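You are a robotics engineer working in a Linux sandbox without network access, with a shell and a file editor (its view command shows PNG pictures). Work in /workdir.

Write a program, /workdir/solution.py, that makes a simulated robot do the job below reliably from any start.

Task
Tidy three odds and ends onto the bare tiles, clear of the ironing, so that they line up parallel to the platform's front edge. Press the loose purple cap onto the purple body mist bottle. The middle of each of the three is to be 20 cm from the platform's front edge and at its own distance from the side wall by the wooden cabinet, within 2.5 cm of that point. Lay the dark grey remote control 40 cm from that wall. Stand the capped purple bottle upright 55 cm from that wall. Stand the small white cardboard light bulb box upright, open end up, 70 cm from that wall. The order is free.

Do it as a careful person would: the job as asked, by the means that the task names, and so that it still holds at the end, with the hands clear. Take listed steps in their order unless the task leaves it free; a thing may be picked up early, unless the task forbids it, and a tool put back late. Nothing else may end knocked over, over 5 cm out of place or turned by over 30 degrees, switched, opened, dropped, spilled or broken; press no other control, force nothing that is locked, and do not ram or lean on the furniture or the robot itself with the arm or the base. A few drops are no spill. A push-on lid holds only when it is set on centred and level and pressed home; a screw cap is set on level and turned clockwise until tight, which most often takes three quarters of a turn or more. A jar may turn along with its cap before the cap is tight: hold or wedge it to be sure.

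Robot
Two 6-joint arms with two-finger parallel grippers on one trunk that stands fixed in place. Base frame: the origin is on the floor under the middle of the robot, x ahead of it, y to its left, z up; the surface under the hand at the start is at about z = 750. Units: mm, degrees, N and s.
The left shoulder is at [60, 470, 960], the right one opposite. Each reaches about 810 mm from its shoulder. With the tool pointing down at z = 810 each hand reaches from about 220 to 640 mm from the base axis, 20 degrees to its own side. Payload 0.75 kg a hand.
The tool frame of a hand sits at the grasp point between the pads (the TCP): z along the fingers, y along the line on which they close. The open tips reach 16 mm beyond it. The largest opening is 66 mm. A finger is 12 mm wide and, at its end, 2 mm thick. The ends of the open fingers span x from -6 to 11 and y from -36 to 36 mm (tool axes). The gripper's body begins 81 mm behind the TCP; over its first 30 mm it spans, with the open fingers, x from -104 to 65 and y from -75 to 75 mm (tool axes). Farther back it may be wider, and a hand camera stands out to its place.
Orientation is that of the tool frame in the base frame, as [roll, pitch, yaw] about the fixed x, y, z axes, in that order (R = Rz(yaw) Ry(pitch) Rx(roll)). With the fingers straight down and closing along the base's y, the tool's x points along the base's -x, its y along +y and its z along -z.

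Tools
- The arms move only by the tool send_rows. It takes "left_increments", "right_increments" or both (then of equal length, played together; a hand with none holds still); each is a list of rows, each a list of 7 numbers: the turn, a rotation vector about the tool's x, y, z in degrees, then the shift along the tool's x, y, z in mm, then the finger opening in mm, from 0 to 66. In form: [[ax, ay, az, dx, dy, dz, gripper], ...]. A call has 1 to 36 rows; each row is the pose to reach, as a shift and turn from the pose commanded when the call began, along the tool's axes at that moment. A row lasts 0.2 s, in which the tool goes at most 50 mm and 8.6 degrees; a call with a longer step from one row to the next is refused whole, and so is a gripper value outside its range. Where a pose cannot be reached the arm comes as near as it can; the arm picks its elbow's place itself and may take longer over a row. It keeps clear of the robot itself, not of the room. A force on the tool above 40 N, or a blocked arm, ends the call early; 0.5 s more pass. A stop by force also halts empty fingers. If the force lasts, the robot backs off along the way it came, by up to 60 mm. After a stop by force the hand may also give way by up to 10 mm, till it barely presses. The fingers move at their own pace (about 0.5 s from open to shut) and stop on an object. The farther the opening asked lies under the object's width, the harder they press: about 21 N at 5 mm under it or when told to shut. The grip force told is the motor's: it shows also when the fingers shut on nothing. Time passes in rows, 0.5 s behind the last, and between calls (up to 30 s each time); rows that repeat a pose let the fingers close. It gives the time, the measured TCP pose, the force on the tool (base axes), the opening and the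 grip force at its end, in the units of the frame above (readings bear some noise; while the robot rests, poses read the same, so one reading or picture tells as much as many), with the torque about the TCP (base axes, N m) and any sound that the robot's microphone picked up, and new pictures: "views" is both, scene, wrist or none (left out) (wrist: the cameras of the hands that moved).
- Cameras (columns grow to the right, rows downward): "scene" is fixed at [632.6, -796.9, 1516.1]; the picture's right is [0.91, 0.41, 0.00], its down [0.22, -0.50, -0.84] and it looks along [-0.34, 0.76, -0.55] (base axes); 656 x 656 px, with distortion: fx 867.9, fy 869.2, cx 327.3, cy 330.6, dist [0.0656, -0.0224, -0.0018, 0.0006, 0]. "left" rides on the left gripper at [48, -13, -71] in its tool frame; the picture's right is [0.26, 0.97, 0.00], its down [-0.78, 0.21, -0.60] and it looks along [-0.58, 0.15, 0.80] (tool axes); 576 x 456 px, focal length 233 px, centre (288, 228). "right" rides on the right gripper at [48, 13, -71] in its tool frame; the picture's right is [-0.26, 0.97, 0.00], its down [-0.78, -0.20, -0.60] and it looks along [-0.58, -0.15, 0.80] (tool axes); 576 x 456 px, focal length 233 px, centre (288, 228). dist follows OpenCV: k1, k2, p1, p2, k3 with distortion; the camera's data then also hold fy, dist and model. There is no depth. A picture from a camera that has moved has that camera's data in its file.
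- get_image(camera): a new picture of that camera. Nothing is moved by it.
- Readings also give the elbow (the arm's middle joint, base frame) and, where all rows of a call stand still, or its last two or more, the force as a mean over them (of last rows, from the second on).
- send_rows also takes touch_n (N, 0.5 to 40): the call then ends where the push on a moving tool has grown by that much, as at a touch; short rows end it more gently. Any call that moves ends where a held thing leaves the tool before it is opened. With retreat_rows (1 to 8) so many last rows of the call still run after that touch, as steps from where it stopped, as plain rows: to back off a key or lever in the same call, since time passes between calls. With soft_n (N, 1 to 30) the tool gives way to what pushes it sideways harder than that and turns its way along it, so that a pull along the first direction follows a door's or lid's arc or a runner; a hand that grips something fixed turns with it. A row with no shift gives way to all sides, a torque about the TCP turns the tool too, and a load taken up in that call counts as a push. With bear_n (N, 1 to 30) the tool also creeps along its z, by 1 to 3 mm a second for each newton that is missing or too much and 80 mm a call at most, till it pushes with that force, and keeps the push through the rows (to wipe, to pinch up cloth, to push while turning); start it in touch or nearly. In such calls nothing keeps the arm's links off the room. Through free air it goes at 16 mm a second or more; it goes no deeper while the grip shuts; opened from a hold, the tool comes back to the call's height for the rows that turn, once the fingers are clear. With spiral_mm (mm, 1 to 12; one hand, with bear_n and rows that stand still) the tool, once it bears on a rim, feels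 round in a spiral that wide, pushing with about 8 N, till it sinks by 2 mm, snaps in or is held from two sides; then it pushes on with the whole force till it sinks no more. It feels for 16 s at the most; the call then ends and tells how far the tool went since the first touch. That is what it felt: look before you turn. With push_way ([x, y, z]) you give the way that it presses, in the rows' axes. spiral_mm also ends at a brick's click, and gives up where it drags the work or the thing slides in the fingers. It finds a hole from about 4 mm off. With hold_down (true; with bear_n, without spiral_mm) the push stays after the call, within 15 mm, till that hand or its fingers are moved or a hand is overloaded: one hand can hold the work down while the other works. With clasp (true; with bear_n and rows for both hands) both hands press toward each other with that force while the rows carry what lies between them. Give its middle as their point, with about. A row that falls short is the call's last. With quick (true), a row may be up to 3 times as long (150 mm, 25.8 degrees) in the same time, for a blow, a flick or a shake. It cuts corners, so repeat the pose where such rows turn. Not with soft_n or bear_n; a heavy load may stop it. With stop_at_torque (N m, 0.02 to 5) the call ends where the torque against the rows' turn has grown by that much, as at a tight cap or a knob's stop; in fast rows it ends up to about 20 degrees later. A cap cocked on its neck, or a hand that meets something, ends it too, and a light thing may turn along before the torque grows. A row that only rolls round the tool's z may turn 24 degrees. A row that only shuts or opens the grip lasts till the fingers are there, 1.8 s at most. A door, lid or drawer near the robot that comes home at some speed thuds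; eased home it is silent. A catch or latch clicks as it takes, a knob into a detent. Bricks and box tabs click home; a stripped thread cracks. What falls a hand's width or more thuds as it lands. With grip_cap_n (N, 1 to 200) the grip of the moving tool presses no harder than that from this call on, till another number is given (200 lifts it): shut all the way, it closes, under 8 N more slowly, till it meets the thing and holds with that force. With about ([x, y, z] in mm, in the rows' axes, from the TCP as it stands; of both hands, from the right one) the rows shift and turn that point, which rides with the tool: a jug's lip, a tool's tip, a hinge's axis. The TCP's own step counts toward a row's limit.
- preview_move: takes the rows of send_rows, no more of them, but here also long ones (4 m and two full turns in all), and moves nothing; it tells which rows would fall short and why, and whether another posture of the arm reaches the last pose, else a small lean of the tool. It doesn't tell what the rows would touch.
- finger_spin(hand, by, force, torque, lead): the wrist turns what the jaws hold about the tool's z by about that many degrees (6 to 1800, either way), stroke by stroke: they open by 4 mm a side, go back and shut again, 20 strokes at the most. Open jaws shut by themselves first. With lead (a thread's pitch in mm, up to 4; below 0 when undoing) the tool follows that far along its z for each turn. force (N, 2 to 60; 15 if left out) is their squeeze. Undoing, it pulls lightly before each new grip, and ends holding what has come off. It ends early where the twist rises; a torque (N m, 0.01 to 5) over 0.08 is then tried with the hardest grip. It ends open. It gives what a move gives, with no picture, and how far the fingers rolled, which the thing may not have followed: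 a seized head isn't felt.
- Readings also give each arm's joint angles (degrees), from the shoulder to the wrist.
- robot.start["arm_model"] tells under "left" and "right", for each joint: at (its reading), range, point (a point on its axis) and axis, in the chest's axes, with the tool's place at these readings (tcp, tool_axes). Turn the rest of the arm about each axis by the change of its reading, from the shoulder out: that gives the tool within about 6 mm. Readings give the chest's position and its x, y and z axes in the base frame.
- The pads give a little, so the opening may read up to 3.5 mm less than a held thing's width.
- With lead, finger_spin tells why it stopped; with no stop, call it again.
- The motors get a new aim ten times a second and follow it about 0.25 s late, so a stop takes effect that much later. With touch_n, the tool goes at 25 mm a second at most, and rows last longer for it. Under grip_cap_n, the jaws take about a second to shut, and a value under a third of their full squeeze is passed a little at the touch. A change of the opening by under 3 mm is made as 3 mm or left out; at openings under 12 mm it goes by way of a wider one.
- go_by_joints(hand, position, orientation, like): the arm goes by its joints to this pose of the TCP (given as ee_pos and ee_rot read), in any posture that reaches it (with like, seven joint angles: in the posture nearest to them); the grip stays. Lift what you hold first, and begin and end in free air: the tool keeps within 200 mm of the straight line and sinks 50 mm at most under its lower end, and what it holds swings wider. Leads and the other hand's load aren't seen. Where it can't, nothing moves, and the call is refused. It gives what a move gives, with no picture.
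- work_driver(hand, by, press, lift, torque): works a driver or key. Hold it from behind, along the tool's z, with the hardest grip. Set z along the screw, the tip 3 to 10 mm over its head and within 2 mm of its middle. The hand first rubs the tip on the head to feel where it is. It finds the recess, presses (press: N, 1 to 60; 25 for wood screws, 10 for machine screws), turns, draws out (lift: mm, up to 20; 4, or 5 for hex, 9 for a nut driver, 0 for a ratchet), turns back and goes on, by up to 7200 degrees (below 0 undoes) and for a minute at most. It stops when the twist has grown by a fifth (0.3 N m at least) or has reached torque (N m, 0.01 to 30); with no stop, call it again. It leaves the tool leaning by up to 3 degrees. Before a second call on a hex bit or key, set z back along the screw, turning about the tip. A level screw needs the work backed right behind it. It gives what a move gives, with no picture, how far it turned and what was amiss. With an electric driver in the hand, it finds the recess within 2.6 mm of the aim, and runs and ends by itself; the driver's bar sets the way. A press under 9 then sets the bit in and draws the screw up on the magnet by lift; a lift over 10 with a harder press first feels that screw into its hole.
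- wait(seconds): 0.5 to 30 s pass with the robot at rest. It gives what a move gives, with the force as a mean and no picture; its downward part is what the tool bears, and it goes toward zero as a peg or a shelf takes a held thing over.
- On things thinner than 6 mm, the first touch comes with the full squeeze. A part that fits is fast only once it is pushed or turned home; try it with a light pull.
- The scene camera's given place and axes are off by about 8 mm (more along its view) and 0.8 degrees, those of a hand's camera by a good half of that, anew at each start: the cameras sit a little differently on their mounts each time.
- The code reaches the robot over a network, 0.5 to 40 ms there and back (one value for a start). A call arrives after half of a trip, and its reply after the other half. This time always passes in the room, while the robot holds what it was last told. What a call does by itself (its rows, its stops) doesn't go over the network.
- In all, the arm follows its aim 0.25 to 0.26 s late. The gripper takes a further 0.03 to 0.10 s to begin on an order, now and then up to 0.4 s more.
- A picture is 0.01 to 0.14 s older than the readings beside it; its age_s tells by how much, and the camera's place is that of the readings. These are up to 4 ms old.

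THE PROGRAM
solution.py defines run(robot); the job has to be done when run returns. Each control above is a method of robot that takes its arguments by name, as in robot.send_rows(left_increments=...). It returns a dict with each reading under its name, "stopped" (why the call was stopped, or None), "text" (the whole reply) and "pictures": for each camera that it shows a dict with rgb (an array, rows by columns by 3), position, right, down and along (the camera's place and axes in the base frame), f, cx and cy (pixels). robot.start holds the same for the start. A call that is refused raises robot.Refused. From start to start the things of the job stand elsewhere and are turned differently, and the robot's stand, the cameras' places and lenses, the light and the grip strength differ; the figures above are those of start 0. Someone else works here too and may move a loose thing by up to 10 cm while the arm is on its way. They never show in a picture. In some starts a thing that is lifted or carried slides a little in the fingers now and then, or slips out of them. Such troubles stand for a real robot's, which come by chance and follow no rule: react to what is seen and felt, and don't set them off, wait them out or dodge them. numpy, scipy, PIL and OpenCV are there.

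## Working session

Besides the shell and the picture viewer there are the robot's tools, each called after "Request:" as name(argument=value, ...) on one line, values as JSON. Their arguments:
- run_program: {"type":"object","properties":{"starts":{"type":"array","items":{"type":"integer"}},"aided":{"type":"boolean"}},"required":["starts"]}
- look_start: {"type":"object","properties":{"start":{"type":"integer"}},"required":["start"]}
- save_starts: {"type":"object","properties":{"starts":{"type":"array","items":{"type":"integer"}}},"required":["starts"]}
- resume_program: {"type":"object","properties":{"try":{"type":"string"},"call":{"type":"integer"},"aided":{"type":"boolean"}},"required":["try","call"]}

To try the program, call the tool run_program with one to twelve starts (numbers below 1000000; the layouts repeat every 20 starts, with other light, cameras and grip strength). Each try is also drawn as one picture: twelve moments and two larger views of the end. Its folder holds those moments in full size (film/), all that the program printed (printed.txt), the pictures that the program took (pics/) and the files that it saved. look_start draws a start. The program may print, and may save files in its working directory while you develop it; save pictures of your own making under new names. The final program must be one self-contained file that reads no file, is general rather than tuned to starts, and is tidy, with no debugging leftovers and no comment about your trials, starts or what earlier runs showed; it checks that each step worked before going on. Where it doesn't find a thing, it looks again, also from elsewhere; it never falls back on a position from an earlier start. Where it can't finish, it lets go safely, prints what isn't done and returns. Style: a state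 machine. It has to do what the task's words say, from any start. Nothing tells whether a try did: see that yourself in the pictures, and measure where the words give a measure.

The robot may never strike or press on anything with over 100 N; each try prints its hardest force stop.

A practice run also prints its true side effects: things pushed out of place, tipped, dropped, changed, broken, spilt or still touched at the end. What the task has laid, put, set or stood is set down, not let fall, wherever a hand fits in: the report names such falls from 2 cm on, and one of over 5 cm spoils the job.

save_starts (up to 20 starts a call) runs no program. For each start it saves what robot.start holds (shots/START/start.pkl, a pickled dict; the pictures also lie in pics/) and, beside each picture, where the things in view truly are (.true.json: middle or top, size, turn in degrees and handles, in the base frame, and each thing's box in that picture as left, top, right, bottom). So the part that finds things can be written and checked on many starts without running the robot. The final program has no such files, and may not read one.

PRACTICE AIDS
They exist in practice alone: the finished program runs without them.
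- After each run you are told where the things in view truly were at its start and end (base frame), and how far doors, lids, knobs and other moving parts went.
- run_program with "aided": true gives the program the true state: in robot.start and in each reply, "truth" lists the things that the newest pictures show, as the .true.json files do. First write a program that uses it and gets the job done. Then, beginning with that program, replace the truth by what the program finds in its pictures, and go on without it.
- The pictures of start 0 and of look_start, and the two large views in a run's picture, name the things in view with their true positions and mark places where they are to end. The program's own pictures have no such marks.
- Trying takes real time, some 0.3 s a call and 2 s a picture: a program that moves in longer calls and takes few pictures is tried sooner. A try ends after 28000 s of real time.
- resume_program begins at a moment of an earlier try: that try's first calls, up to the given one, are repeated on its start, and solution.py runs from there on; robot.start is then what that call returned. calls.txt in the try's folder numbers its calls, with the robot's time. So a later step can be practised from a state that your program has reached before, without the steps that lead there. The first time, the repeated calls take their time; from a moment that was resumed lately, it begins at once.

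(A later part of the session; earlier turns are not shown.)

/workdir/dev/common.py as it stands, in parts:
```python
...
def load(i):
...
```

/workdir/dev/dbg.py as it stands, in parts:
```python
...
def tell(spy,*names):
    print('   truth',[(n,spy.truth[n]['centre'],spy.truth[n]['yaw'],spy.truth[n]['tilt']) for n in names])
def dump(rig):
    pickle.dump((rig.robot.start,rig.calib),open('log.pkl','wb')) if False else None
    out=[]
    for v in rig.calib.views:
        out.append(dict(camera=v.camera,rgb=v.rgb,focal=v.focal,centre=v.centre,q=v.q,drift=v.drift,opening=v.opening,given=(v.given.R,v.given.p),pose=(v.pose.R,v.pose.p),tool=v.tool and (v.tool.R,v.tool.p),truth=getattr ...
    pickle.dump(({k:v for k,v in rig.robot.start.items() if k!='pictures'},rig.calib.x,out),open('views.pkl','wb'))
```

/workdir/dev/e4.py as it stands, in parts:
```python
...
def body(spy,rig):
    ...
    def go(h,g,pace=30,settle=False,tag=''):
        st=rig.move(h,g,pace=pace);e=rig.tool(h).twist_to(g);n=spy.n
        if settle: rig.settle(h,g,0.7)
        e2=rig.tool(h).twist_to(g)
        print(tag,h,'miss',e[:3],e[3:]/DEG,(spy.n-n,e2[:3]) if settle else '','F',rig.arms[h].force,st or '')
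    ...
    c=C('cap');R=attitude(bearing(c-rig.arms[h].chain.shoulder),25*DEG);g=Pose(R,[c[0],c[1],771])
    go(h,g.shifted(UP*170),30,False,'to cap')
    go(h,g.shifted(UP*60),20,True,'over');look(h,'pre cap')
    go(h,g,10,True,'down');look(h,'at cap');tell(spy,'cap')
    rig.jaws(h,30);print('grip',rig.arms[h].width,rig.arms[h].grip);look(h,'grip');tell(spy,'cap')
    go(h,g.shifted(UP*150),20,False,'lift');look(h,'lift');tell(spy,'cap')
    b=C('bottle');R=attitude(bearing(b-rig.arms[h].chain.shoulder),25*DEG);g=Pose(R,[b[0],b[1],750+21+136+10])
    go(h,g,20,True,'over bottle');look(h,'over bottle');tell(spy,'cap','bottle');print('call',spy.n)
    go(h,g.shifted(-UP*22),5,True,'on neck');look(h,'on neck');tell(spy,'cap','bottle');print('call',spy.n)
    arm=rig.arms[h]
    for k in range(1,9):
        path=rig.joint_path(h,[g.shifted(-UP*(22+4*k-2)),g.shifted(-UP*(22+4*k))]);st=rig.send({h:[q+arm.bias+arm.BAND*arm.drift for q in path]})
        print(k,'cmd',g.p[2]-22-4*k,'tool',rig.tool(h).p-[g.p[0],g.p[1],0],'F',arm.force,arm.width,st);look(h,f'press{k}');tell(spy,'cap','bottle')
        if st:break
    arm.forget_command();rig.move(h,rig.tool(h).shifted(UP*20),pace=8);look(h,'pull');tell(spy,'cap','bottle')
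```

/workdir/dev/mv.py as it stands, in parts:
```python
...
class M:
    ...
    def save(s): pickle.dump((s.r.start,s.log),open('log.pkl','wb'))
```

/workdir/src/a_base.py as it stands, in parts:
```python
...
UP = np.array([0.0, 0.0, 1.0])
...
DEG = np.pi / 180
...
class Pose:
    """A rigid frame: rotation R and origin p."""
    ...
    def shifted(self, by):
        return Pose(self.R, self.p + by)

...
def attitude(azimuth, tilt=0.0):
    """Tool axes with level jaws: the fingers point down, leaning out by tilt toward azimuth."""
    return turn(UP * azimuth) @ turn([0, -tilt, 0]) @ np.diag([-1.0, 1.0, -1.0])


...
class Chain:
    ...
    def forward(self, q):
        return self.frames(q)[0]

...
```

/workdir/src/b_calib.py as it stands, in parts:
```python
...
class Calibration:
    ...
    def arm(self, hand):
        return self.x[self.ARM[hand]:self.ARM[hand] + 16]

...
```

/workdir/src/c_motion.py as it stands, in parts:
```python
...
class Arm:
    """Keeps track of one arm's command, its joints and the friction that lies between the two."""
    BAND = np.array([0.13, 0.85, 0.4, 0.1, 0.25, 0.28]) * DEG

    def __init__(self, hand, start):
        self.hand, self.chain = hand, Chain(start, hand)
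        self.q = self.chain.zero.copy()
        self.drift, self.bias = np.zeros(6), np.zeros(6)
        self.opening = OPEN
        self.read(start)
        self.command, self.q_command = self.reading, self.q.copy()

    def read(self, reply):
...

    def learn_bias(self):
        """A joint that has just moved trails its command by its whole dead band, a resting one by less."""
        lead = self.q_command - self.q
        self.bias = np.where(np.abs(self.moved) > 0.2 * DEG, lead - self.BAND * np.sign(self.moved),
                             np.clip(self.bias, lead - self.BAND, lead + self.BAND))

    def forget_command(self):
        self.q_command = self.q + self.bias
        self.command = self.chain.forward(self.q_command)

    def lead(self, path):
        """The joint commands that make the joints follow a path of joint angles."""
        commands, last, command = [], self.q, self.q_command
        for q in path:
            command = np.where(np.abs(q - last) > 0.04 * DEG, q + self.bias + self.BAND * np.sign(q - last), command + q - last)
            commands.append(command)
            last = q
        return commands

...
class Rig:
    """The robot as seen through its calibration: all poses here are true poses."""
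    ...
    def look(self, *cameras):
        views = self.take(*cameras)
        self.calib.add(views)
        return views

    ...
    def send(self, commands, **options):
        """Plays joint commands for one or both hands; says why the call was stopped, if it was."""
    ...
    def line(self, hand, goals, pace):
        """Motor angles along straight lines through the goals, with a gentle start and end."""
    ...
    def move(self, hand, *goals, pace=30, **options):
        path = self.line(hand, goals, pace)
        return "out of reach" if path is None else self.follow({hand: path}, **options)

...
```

View /workdir/tmp/a.png

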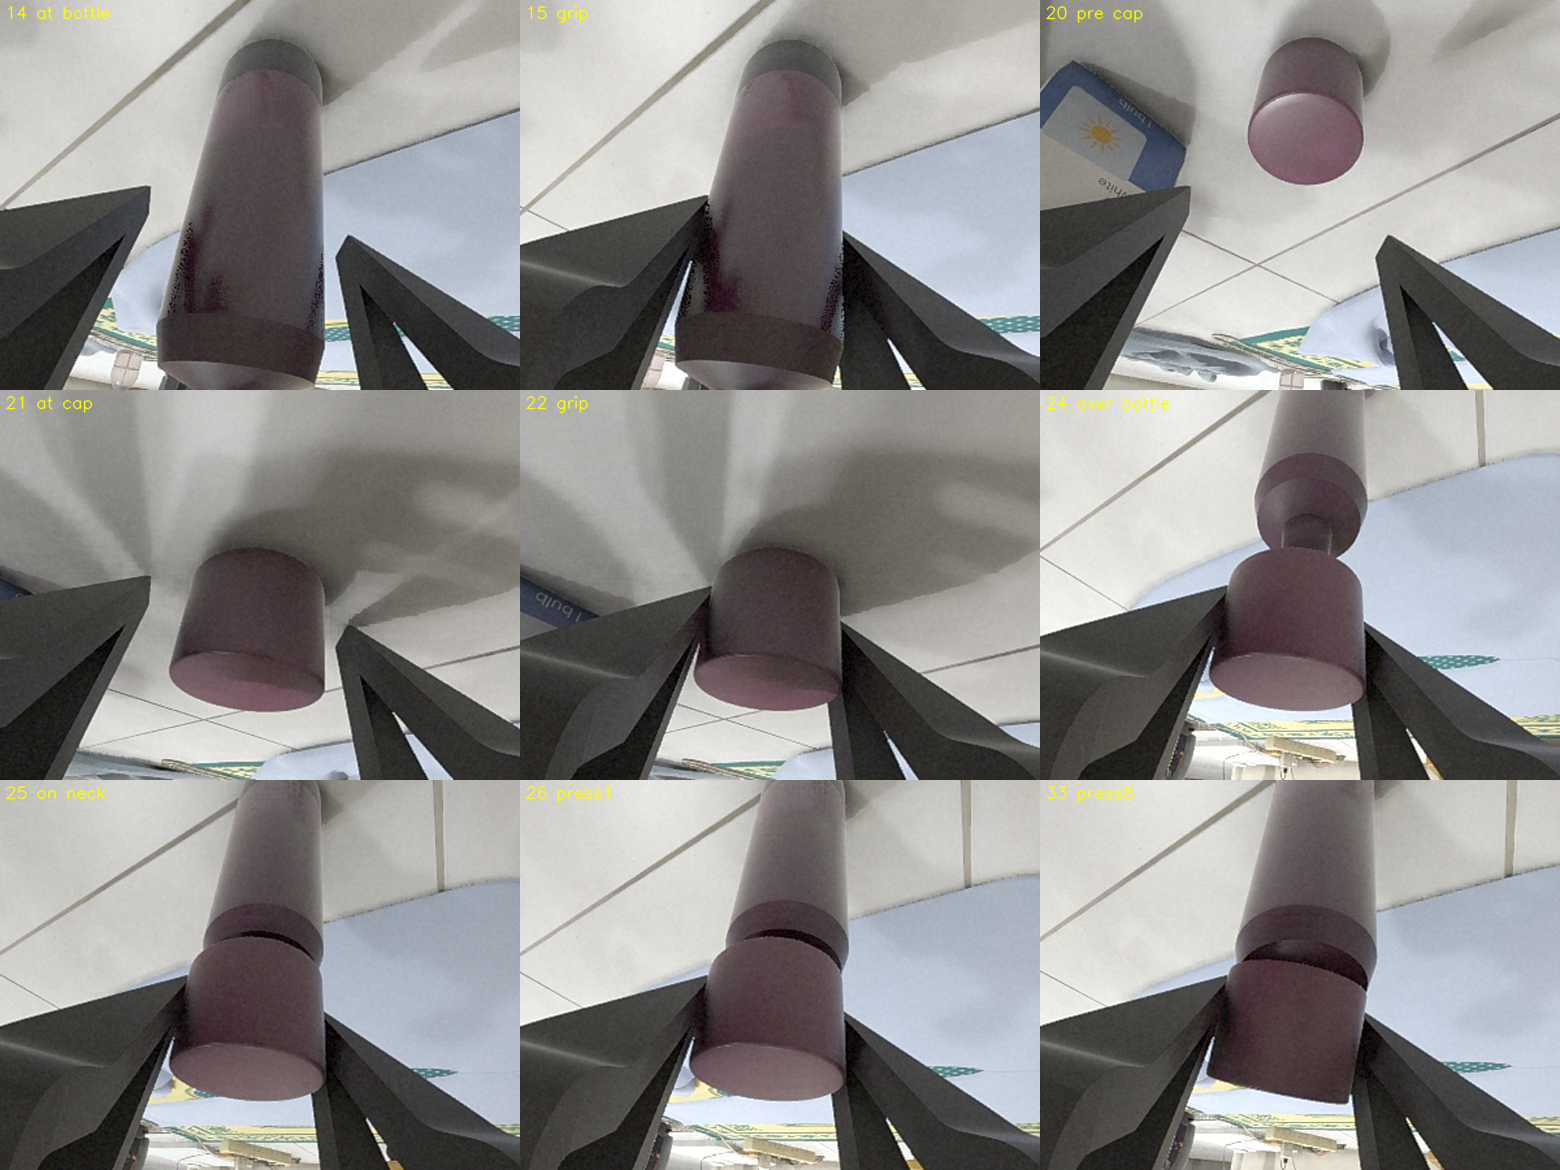

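```bash
cd /workdir; cat > dev/e5.py <<'EOF'
def run(robot):
    rig=Rig(robot);h='left';arm=rig.arms[h];out=[]
    for p,az,t in [((410,130,960),-44,25),((330,350,900),-20,0)]:
        rig.move(h,Pose(attitude(az*DEG,t*DEG),p))
        q0=arm.q_command.copy();L=[]
        seq=[0.25*k for k in range(1,9)]+[2-0.25*k for k in range(1,17)]+[-2+0.25*k for k in range(1,17)]+[1,0,-1,-2,-1,0,1,2,-2,2,-2,2,2,2,-3,-3,3]
        for s in seq:
            rig.send({h:[q0+s*DEG*np.array([1,1,1,1,1,1])]})
            L.append((s,(arm.q-q0)/DEG,arm.force))
        out.append(L)
    pickle.dump(out,open('steps.pkl','wb'))
EOF
cat src/a_base.py src/b_calib.py src/c_motion.py dev/dbg.py dev/e5.py > solution.py
cat > dev/p1.py <<'EOF'
import pickle,numpy as np,sys,cv2
from PIL import Image
rows=[]
for run in sys.argv[1:]:
  for L in pickle.load(open(f'/workdir/runs/{run}/steps.pkl','rb')):
    s=np.array([l[0] for l in L]);Q=np.array([l[1] for l in L]);ims=[]
    for j in range(6):
        im=np.full((280,280,3),255,np.uint8);P=np.c_[140+45*s,140-45*Q[:,j]].astype(int)
        for k in range(-3,4): cv2.line(im,(140+45*k,0),(140+45*k,280),(225,225,225));cv2.line(im,(0,140+45*k),(280,140+45*k),(225,225,225))
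        cv2.polylines(im,[P[:40].astype(np.int32)],False,(0,0,200),1,cv2.LINE_AA)
        for k,p in enumerate(P): cv2.circle(im,tuple(p.tolist()),2,(0,0,200) if k<40 else (0,170,0) if k<48 else (255,0,0),-1)
        cv2.putText(im,f'{run} j{j}',(5,15),0,0.5,(0,0,0));ims.append(im)
    rows.append(np.hstack(ims))
Image.fromarray(np.vstack(rows)).save('/workdir/tmp/a.png')
EOF
```

```text
(no output)
```

Request:
run_program(starts=[0,5], aided=true)

```text
start 0: the program crashed; ended at 40 s after 50 calls; force stops 0; side effects: none; picture: runs/008_start0/film.png
truly, at the start (base frame, mm): body mist bottle middle [432.0, 27.0, 818.0], turned 69.0 degrees; remote control middle [374.0, 424.0, 759.0], turned -70.0 degrees; tiled platform top [770.0, -70.0, 750.0], turned -90.0 degrees; light bulb box middle [262.0, -140.0, 809.0], turned 170.0 degrees; body mist cap middle [320.0, -50.0, 766.0], turned -90.0 degrees; pink eraser middle [300.0, -280.0, 755.0], turned -90.0 degrees
truly, at the end (base frame, mm): body mist bottle middle [432.0, 27.0, 818.0], turned 69.0 degrees; remote control middle [374.0, 424.0, 759.0], turned -70.0 degrees; tiled platform top [770.0, -70.0, 750.0], turned -90.0 degrees; light bulb box middle [262.0, -140.0, 809.0], turned 170.0 degrees; body mist cap middle [320.0, -50.0, 766.0], turned -90.0 degrees; pink eraser middle [300.0, -280.0, 755.0], turned -90.0 degrees; light blue trousers middle [780.0, 2.0, 755.0], its own corners (two of the hem, then the upper outer ends) [[644.0, -413.0, 754.0], [992.0, -500.0, 756.0], [1026.0, 424.0, 757.0], [632.0, 488.0, 758.0]], the middle of its top edge [829.0, 457.0, 754.0], 97% lying open
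Traceback (most recent call last):
  File "solution.py", line 664, in run
    rig.send({h:[q0+s*DEG*np.array([1,1,1,1,1,1])]})
    ~~~~~~~~^^^^^^^^^^^^^^^^^^^^^^^^^^^^^^^^^^^^^^^^
  File "solution.py", line 571, in send
    self.reply = self.robot.send_rows(**options)
                 ~~~~~~~~~~~~~~~~~~~~^^^^^^^^^^^
Refused: row 1 steps farther than a row can; nothing moved

start 5: the program crashed; ended at 39 s after 50 calls; force stops 0; side effects: none; picture: runs/008_start5/film.png
truly, at the start (base frame, mm): body mist bottle middle [319.0, 88.0, 818.0], turned -137.0 degrees; remote control middle [274.0, 343.0, 759.0], turned -70.0 degrees; tiled platform top [770.0, -20.0, 750.0], turned -90.0 degrees; light bulb box middle [408.0, -188.0, 809.0], turned -19.0 degrees; body mist cap middle [320.0, 0.0, 766.0], turned -90.0 degrees; pink eraser middle [300.0, -230.0, 755.0], turned -90.0 degrees
truly, at the end (base frame, mm): body mist bottle middle [319.0, 88.0, 818.0], turned -137.0 degrees; remote control middle [274.0, 343.0, 759.0], turned -70.0 degrees; tiled platform top [770.0, -20.0, 750.0], turned -90.0 degrees; light bulb box middle [408.0, -188.0, 809.0], turned -19.0 degrees; body mist cap middle [320.0, 0.0, 766.0], turned -90.0 degrees; pink eraser middle [300.0, -230.0, 755.0], turned -90.0 degrees; light blue trousers middle [780.0, 52.0, 755.0], its own corners (two of the hem, then the upper outer ends) [[644.0, -363.0, 754.0], [992.0, -450.0, 756.0], [1026.0, 474.0, 757.0], [632.0, 538.0, 758.0]], the middle of its top edge [829.0, 507.0, 754.0], 97% lying open
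Traceback (most recent call last):
  File "solution.py", line 664, in run
    rig.send({h:[q0+s*DEG*np.array([1,1,1,1,1,1])]})
    ~~~~~~~~^^^^^^^^^^^^^^^^^^^^^^^^^^^^^^^^^^^^^^^^
  File "solution.py", line 571, in send
    self.reply = self.robot.send_rows(**options)
                 ~~~~~~~~~~~~~~~~~~~~^^^^^^^^^^^
Refused: row 1 steps farther than a row can; nothing moved
```

```bash
cd /workdir; python3 dev/p1.py 008_start0 008_start5
```

```text
Traceback (most recent call last):
  File "/workdir/dev/p1.py", line 5, in <module>
    for L in pickle.load(open(f'/workdir/runs/{run}/steps.pkl','rb')):
                         ~~~~^^^^^^^^^^^^^^^^^^^^^^^^^^^^^^^^^^^^^^^
FileNotFoundError: [Errno 2] No such file or directory: '/workdir/runs/008_start0/steps.pkl'
```

View /workdir/tmp/a.png

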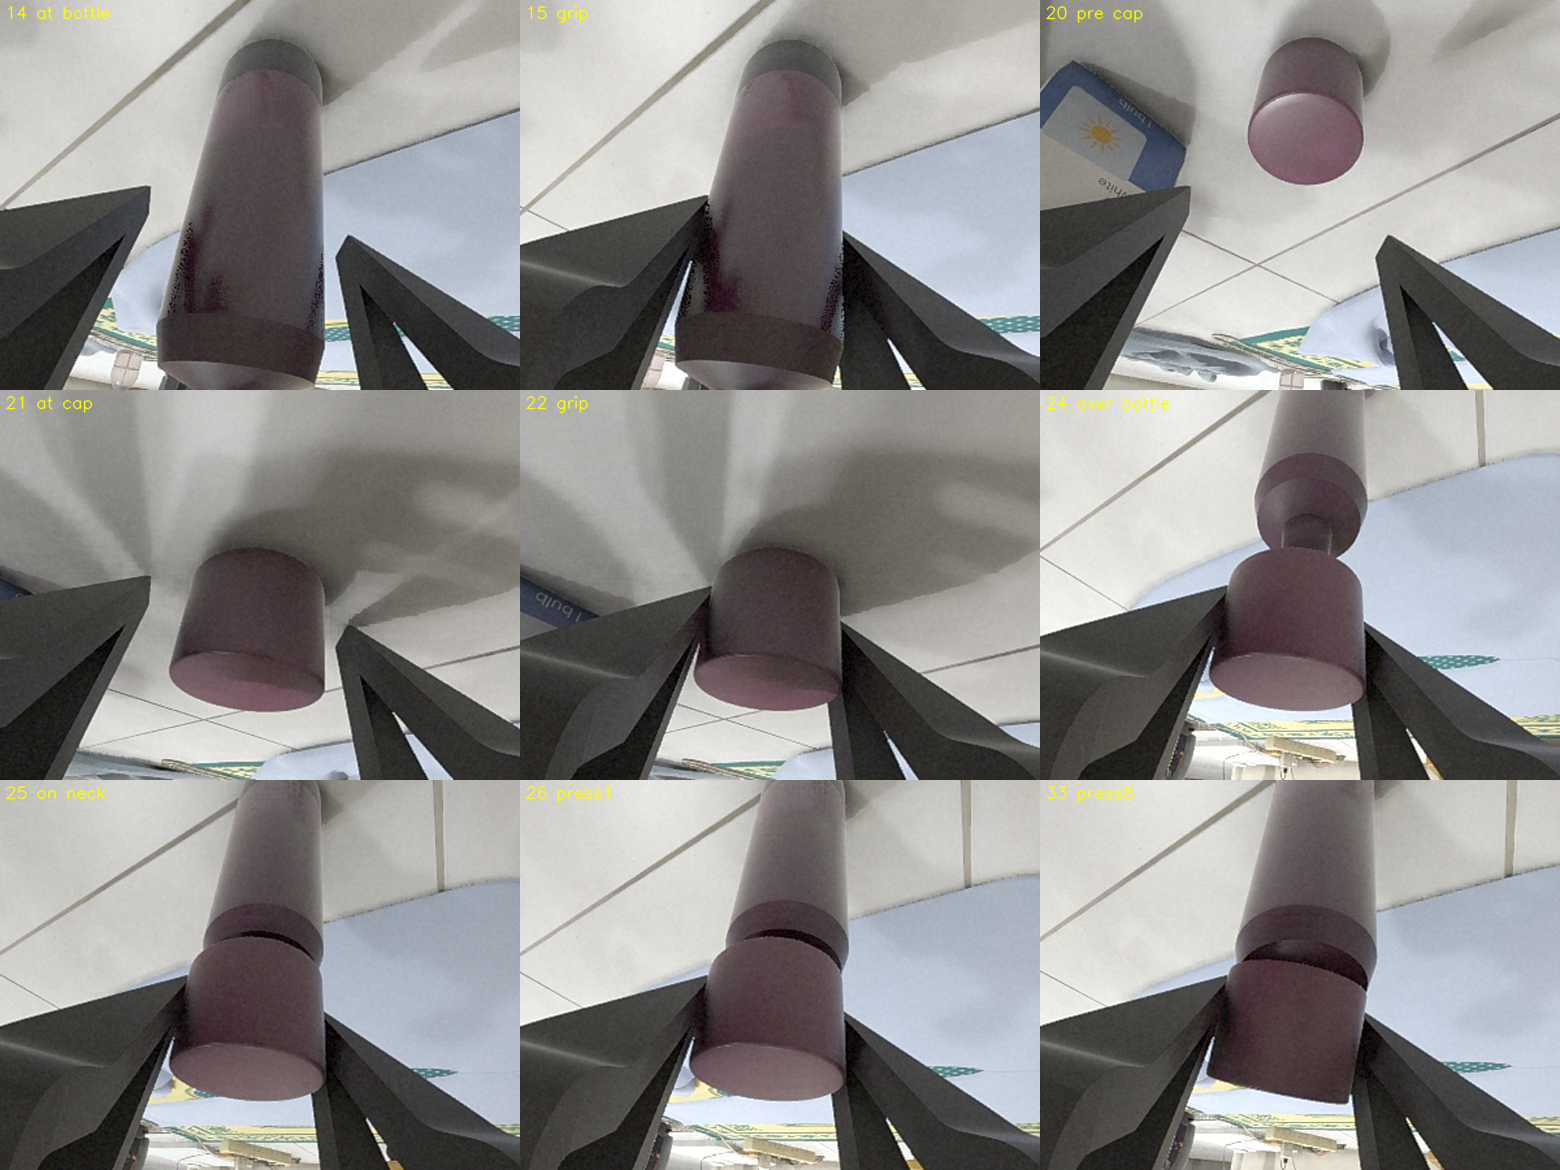

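```bash
cd /workdir; rm tmp/a.png; python3 - <<'EOF'
s=open('dev/e5.py').read()
s=s.replace("for s in seq:\n","last=0\n        for s in seq:\n").replace("rig.send({h:[q0+s*DEG*np.array([1,1,1,1,1,1])]})","rig.send({h:[q0+u*DEG for u in np.linspace(last,s,2+int(abs(s-last)/1.5))[1:]]});last=s")
open('dev/e5.py','w').write(s)
EOF
cat src/a_base.py src/b_calib.py src/c_motion.py dev/dbg.py dev/e5.py > solution.py
```

```text
(no output)
```

Request:
run_program(starts=[0,5], aided=true)

```text
start 0: the program ran to its end; ended at 99 s after 116 calls; force stops 0; side effects: none; picture: runs/009_start0/film.png
truly, at the start (base frame, mm): body mist bottle middle [432.0, 27.0, 818.0], turned 69.0 degrees; remote control middle [374.0, 424.0, 759.0], turned -70.0 degrees; tiled platform top [770.0, -70.0, 750.0], turned -90.0 degrees; light bulb box middle [262.0, -140.0, 809.0], turned 170.0 degrees; body mist cap middle [320.0, -50.0, 766.0], turned -90.0 degrees; pink eraser middle [300.0, -280.0, 755.0], turned -90.0 degrees
truly, at the end (base frame, mm): body mist bottle middle [432.0, 27.0, 818.0], turned 69.0 degrees; remote control middle [374.0, 424.0, 759.0], turned -70.0 degrees; tiled platform top [770.0, -70.0, 750.0], turned -90.0 degrees; light bulb box middle [262.0, -140.0, 809.0], turned 170.0 degrees; body mist cap middle [320.0, -50.0, 766.0], turned -90.0 degrees; pink eraser middle [300.0, -280.0, 755.0], turned -90.0 degrees

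start 5: the program ran to its end; ended at 97 s after 116 calls; force stops 0; side effects: none; picture: runs/009_start5/film.png
truly, at the start (base frame, mm): body mist bottle middle [319.0, 88.0, 818.0], turned -137.0 degrees; remote control middle [274.0, 343.0, 759.0], turned -70.0 degrees; tiled platform top [770.0, -20.0, 750.0], turned -90.0 degrees; light bulb box middle [408.0, -188.0, 809.0], turned -19.0 degrees; body mist cap middle [320.0, 0.0, 766.0], turned -90.0 degrees; pink eraser middle [300.0, -230.0, 755.0], turned -90.0 degrees
truly, at the end (base frame, mm): body mist bottle middle [319.0, 88.0, 818.0], turned -137.0 degrees; remote control middle [274.0, 343.0, 759.0], turned -70.0 degrees; tiled platform top [770.0, -20.0, 750.0], turned -90.0 degrees; light bulb box middle [408.0, -188.0, 809.0], turned -19.0 degrees; body mist cap middle [320.0, 0.0, 766.0], turned -90.0 degrees; pink eraser middle [300.0, -230.0, 755.0], turned -90.0 degrees
```

```bash
cd /workdir; python3 dev/p1.py 009_start0 009_start5
```

```text
(no output)
```

View /workdir/tmp/a.png

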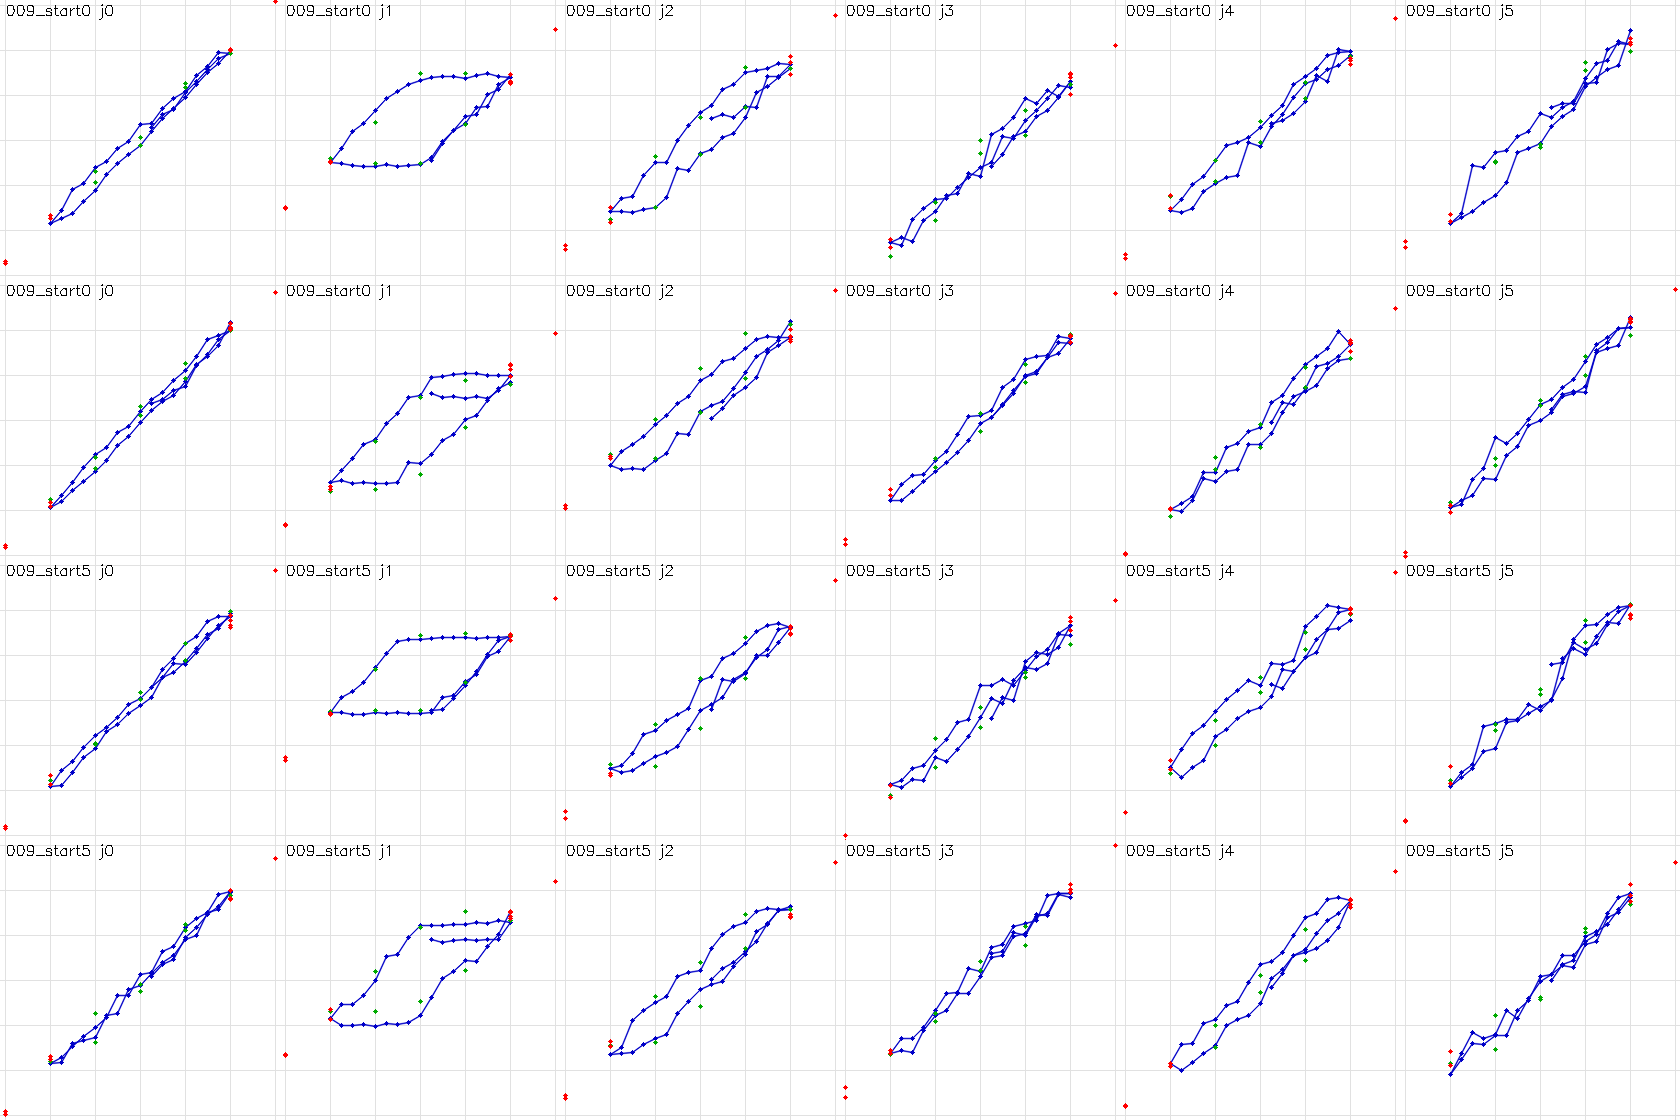

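```bash
cd /workdir; python3 - <<'EOF'
s=open('src/c_motion.py').read()
s=s.replace("""    BAND = np.array([0.13, 0.85, 0.4, 0.1, 0.25, 0.28]) * DEG
""","")
s=s.replace("""        self.drift, self.bias = np.zeros(6), np.zeros(6)
""","""        self.drift, self.bias, self.stiction = np.zeros(6), np.zeros(6), np.ones(6)
        self.doubt = np.tile(np.diag([(0.5 * DEG) ** 2, 0.2 ** 2]), (6, 1, 1))
""")
a=s.index("    def learn_bias");b=s.index("    def forget_command")
s=s[:a]+'''    def usual_band(self, q):
        """How far each joint trails its command; the shoulder's friction grows with the reach."""
        tool = self.chain.forward(q)
        reach = np.linalg.norm((tool.p - 100 * tool.R[:, 2] - self.chain.shoulder)[:2])
        return np.array([0.11, 0.3 + 0.0019 * reach, 0.42, 0.1, 0.22, 0.2]) * DEG

    def learn_friction(self):
        """A joint that has just moved trails by its whole dead band, a resting one by less."""
        lead, band = self.q_command - self.q, self.usual_band(self.q)
        self.doubt[:, 0, 0] += (0.04 * DEG) ** 2 + (0.012 * np.linalg.norm(self.moved)) ** 2
        self.doubt[:, 1, 1] += 0.015 ** 2
        for j in range(6):
            resting = abs(self.moved[j]) < 0.15 * DEG
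            way = np.sign(lead[j] - self.bias[j] if resting else self.moved[j])
            surprise = lead[j] - self.bias[j] - way * band[j] * self.stiction[j]
            if not resting or surprise * way > 0:
                seen = np.array([1, way * band[j]])
                gain = self.doubt[j] @ seen / (seen @ self.doubt[j] @ seen + (0.07 * DEG) ** 2)
                self.bias[j] += gain[0] * surprise
                self.stiction[j] = np.clip(self.stiction[j] + gain[1] * surprise, 0.4, 1.8)
                self.doubt[j] -= np.outer(gain, seen @ self.doubt[j])

'''+s[b:]
s=s.replace("""        self.command = self.chain.forward(self.q_command)

    def lead""","""        self.command = self.chain.forward(self.q_command)
        self.doubt[:, 0, 0] += DEG ** 2

    def lead""")
s=s.replace("""            command = np.where(np.abs(q - last) > 0.04 * DEG, q + self.bias + self.BAND * np.sign(q - last), command + q - last)
""","""            ahead = q + self.bias + self.usual_band(q) * self.stiction * np.sign(q - last)
            command = np.where(np.abs(q - last) > 0.04 * DEG, ahead, command + q - last)
""").replace("learn_bias","learn_friction")
open('src/c_motion.py','w').write(s)
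s=open('dev/e4.py').read()
a=s.index("    go(h,g.shifted(-UP*22)")
s=s[:a]+'''    arm=rig.arms[h];print(arm.stiction*10)
    g=g.shifted(np.r_[(C('bottle')-C('cap'))[:2]+(rig.tool(h).p-g.p)[:2],0])
    for k,dz in enumerate([10,16,20,23,26,28,30,32,34,36,38,40,43,46,49,52,55,58,62,66]):
        st=rig.move(h,g.shifted(-UP*dz),pace=5,learn=dz<30)
        print(spy.n,'cmd',g.p[2]-dz,'tool',rig.tool(h).p-[g.p[0],g.p[1],0],'F',arm.force,arm.width,st,end='');look(h,f'press{k}') if k%2 else None;tell(spy,'cap','bottle')
        if st:break
    rig.move(h,rig.tool(h).shifted(UP*15),pace=8);look(h,'pull');tell(spy,'cap','bottle')
'''
open('dev/e4.py','w').write(s)
EOF
cat src/a_base.py src/b_calib.py src/c_motion.py dev/dbg.py dev/e4.py > solution.py
```

```text
(no output)
```

Request:
run_program(starts=[0], aided=true)

```text
start 0: the program crashed; ended at 107 s after 93 calls; force stops 0; side effects: body mist is still touched; body mist/cap is still touched; picture: runs/010_start0/film.png
truly, at the start (base frame, mm): body mist bottle middle [432.0, 27.0, 818.0], turned 69.0 degrees; remote control middle [374.0, 424.0, 759.0], turned -70.0 degrees; tiled platform top [770.0, -70.0, 750.0], turned -90.0 degrees; light bulb box middle [262.0, -140.0, 809.0], turned 170.0 degrees; body mist cap middle [320.0, -50.0, 766.0], turned -90.0 degrees; pink eraser middle [300.0, -280.0, 755.0], turned -90.0 degrees
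truly, at the end (base frame, mm): body mist bottle middle [413.0, 126.0, 819.0], turned 74.0 degrees; remote control middle [374.0, 424.0, 759.0], turned -70.0 degrees; tiled platform top [770.0, -70.0, 750.0], turned -90.0 degrees; light bulb box middle [262.0, -140.0, 809.0], turned 170.0 degrees; body mist cap middle [415.0, 124.0, 884.0], turned -70.0 degrees; pink eraser middle [300.0, -280.0, 755.0], turned -90.0 degrees; light blue trousers middle [780.0, 2.0, 755.0], its own corners (two of the hem, then the upper outer ends) [[644.0, -413.0, 754.0], [992.0, -500.0, 756.0], [1026.0, 424.0, 757.0], [632.0, 488.0, 758.0]], the middle of its top edge [829.0, 457.0, 754.0], 97% lying open
127.0, 819.0], 75.0, 2)]
82 cmd 871.0 tool [  6.   -5.5 894.7] F [-3.7  3.6 25.9] 41.4 None   truth [('cap', [415.0, 124.0, 884.0], -70.0, 3), ('bottle', [413.0, 126.0, 819.0], 75.0, 3)]
84 cmd 868.0 tool [  5.1  -4.8 891.4] F [-2.5  1.5 26.1] 41.4 None   truth [('cap', [414.0, 125.0, 884.0], -70.0, 2), ('bottle', [413.0, 127.0, 818.0], 74.0, 2)]
85 cmd 865.0 tool [  6.8  -6.8 890. ] F [ 2.9 -3.3 30.2] 41.2 None   truth [('cap', [416.0, 123.0, 884.0], -70.0, 3), ('bottle', [414.0, 126.0, 819.0], 74.0, 3)]
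87 cmd 862.0 tool [  5.4  -5.  885.1] F [ 0.9 -2.7 29.6] 41.2 None   truth [('cap', [414.0, 125.0, 884.0], -70.0, 2), ('bottle', [413.0, 127.0, 818.0], 74.0, 2)]
88 cmd 859.0 tool [  6.7  -6.3 884. ] F [ 2.3 -1.7 29.9] 41.4 None   truth [('cap', [415.0, 124.0, 884.0], -70.0, 3), ('bottle', [413.0, 126.0, 819.0], 74.0, 3)]
90 cmd 855.0 tool [  4.7  -4.  877.5] F [-2.7  3.7 29.9] 41.2 None   truth [('cap', [413.0, 127.0, 884.0], -70.0, 1), ('bottle', [412.0, 128.0, 818.0], 74.0, 1)]
91 cmd 851.0 tool [  7.2  -6.3 877.3] F [-1.4  1.1 30.3] 41.2 None   truth [('cap', [415.0, 124.0, 884.0], -70.0, 2), ('bottle', [413.0, 126.0, 819.0], 74.0, 2)]
Traceback (most recent call last):
  File "solution.py", line 677, in run
    try: body(spy,rig)
         ~~~~^^^^^^^^^
  File "solution.py", line 717, in body
    rig.move(h,rig.tool(h).shifted(UP*15),pace=8);look(h,'pull');tell(spy,'cap','bottle')
    ~~~~~~~~^^^^^^^^^^^^^^^^^^^^^^^^^^^^^^^^^^^^^
  File "solution.py", line 623, in move
    return "out of reach" if path is None else self.follow({hand: path}, **options)
                                               ~~~~~~~~~~~^^^^^^^^^^^^^^^^^^^^^^^^^
  File "solution.py", line 602, in follow
    stopped = self.send({hand: self.arms[hand].lead(part) for hand, part in parts.items()}, **options)
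  File "solution.py", line 589, in send
    self.reply = self.robot.send_rows(**options)
                 ~~~~~~~~~~~~~~~~~~~~^^^^^^^^^^^
  File "solution.py", line 662, in f
    r=getattr(s.r,k)(**kw);s.n+=1;s.note(r)
Refused: row 1 steps farther than a row can; nothing moved
```

```bash
cd /workdir; head -30 $(ls -d runs/*/ | tail -1)printed.txt | cut -c1-150
```

```text
calib True [  2.3 199.8] 0.08 750.2
   left off [-0.3 -0.2  0.2  0.5 -0.8 -3. ] mount [ 4.8 -4.  -0.1] [ 0.1 -0.4 -0.3] play 0.01 lines 16
   right off [-0.3  0.   0.   0.7 -0.9  1.5] mount [ 2.4  1.7 -5.6] [ 0.5 -0.1 -0. ] play -0.01 lines 16
shift [ 2.3 -0.2  0.2]
over left miss [ 1.5 -0.3  3.6] [-0.9 -0.2  0.2] (3, array([-0.2,  0.2,  0.6])) F [-12.6  16.7  -2.6] 
down left miss [0.  0.2 0.4] [ 0.1 -0.  -0. ] (0, array([0. , 0.2, 0.4])) F [ 3.4 -4.1  5.6] 
   truth [('bottle', [432.0, 27.0, 818.0], 69.0, 0)]
grip 42.0 20.8
   truth [('bottle', [432.0, 27.0, 818.0], 69.0, 0)]
lift left miss [0.4 0.1 3.5] [-0.1 -0.2 -0.2] (4, array([ 0.2, -0. , -0.2])) F [ -2.3   2.  -11.2] 
   truth [('bottle', [431.0, 27.0, 834.0], 68.0, 0)]
carry left miss [-0.7  1.9 -4.4] [0.2 0.5 0.2] (4, array([-0.7, -0.1, -0.6])) F [-7.5  9.   2.3] 
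   truth [('bottle', [410.0, 130.0, 835.0], 74.0, 0)]
set left miss [ 0.7 -0.4 -0.2] [ 0.1 -0.1 -0.1]  F [ 3.1 -1.9  4.9] 
   truth [('bottle', [409.0, 130.0, 818.0], 74.0, 0)]
up left miss [ 0.9  1.4 -1.7] [0.5 0.3 0.4]  F [-0.6  2.8 -9.2] 
   truth [('bottle', [409.0, 130.0, 818.0], 74.0, 0)]
to cap left miss [ 1.5 -0.5  6.3] [-0.8 -0.1  0.1]  F [-9.4 19.  -3.3] 
over left miss [-2.4 -0.3 -0.1] [-0.5  0.1  0.3] (2, array([ 0.1, -0.6,  0.1])) F [ 2.9 -5.3  5.3] 
down left miss [ 0.9 -0.9  1.6] [-0.3 -0.  -0.3] (4, array([-0.6,  0.3, -1.6])) F [ 10.4 -20.7  -7.7] 
   truth [('cap', [320.0, -50.0, 766.0], -90.0, 0)]
grip 38.6 18.1
   truth [('cap', [320.0, -50.0, 766.0], -90.0, 0)]
lift left miss [ 2.1  0.9 -1.4] [0.2 0.3 0.2]  F [-1.2  3.2 -9.5] 
   truth [('cap', [317.0, -50.0, 909.0], -89.0, 4)]
over bottle left miss [-0.4  1.2 -5.6] [ 0.8  0.2 -0.1] (3, array([-0.1, -0.6, -0. ])) F [ 0.9 -0.3 -6.9] 
   truth [('cap', [408.0, 131.0, 903.0], -70.0, 3), ('bottle', [409.0, 130.0, 818.0], 74.0, 0)]
call 62
[12.1  9.8 10.1 10.3  4.9  8.3]
63 cmd 907.0 tool [ -0.3  -0.7 905.4] F [ 4.2 -3.   6.5] 41.2 None   truth [('cap', [409.0, 129.0, 892.0], -70.0, 3), ('bottle', [409.0, 130.0, 818.0]
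```

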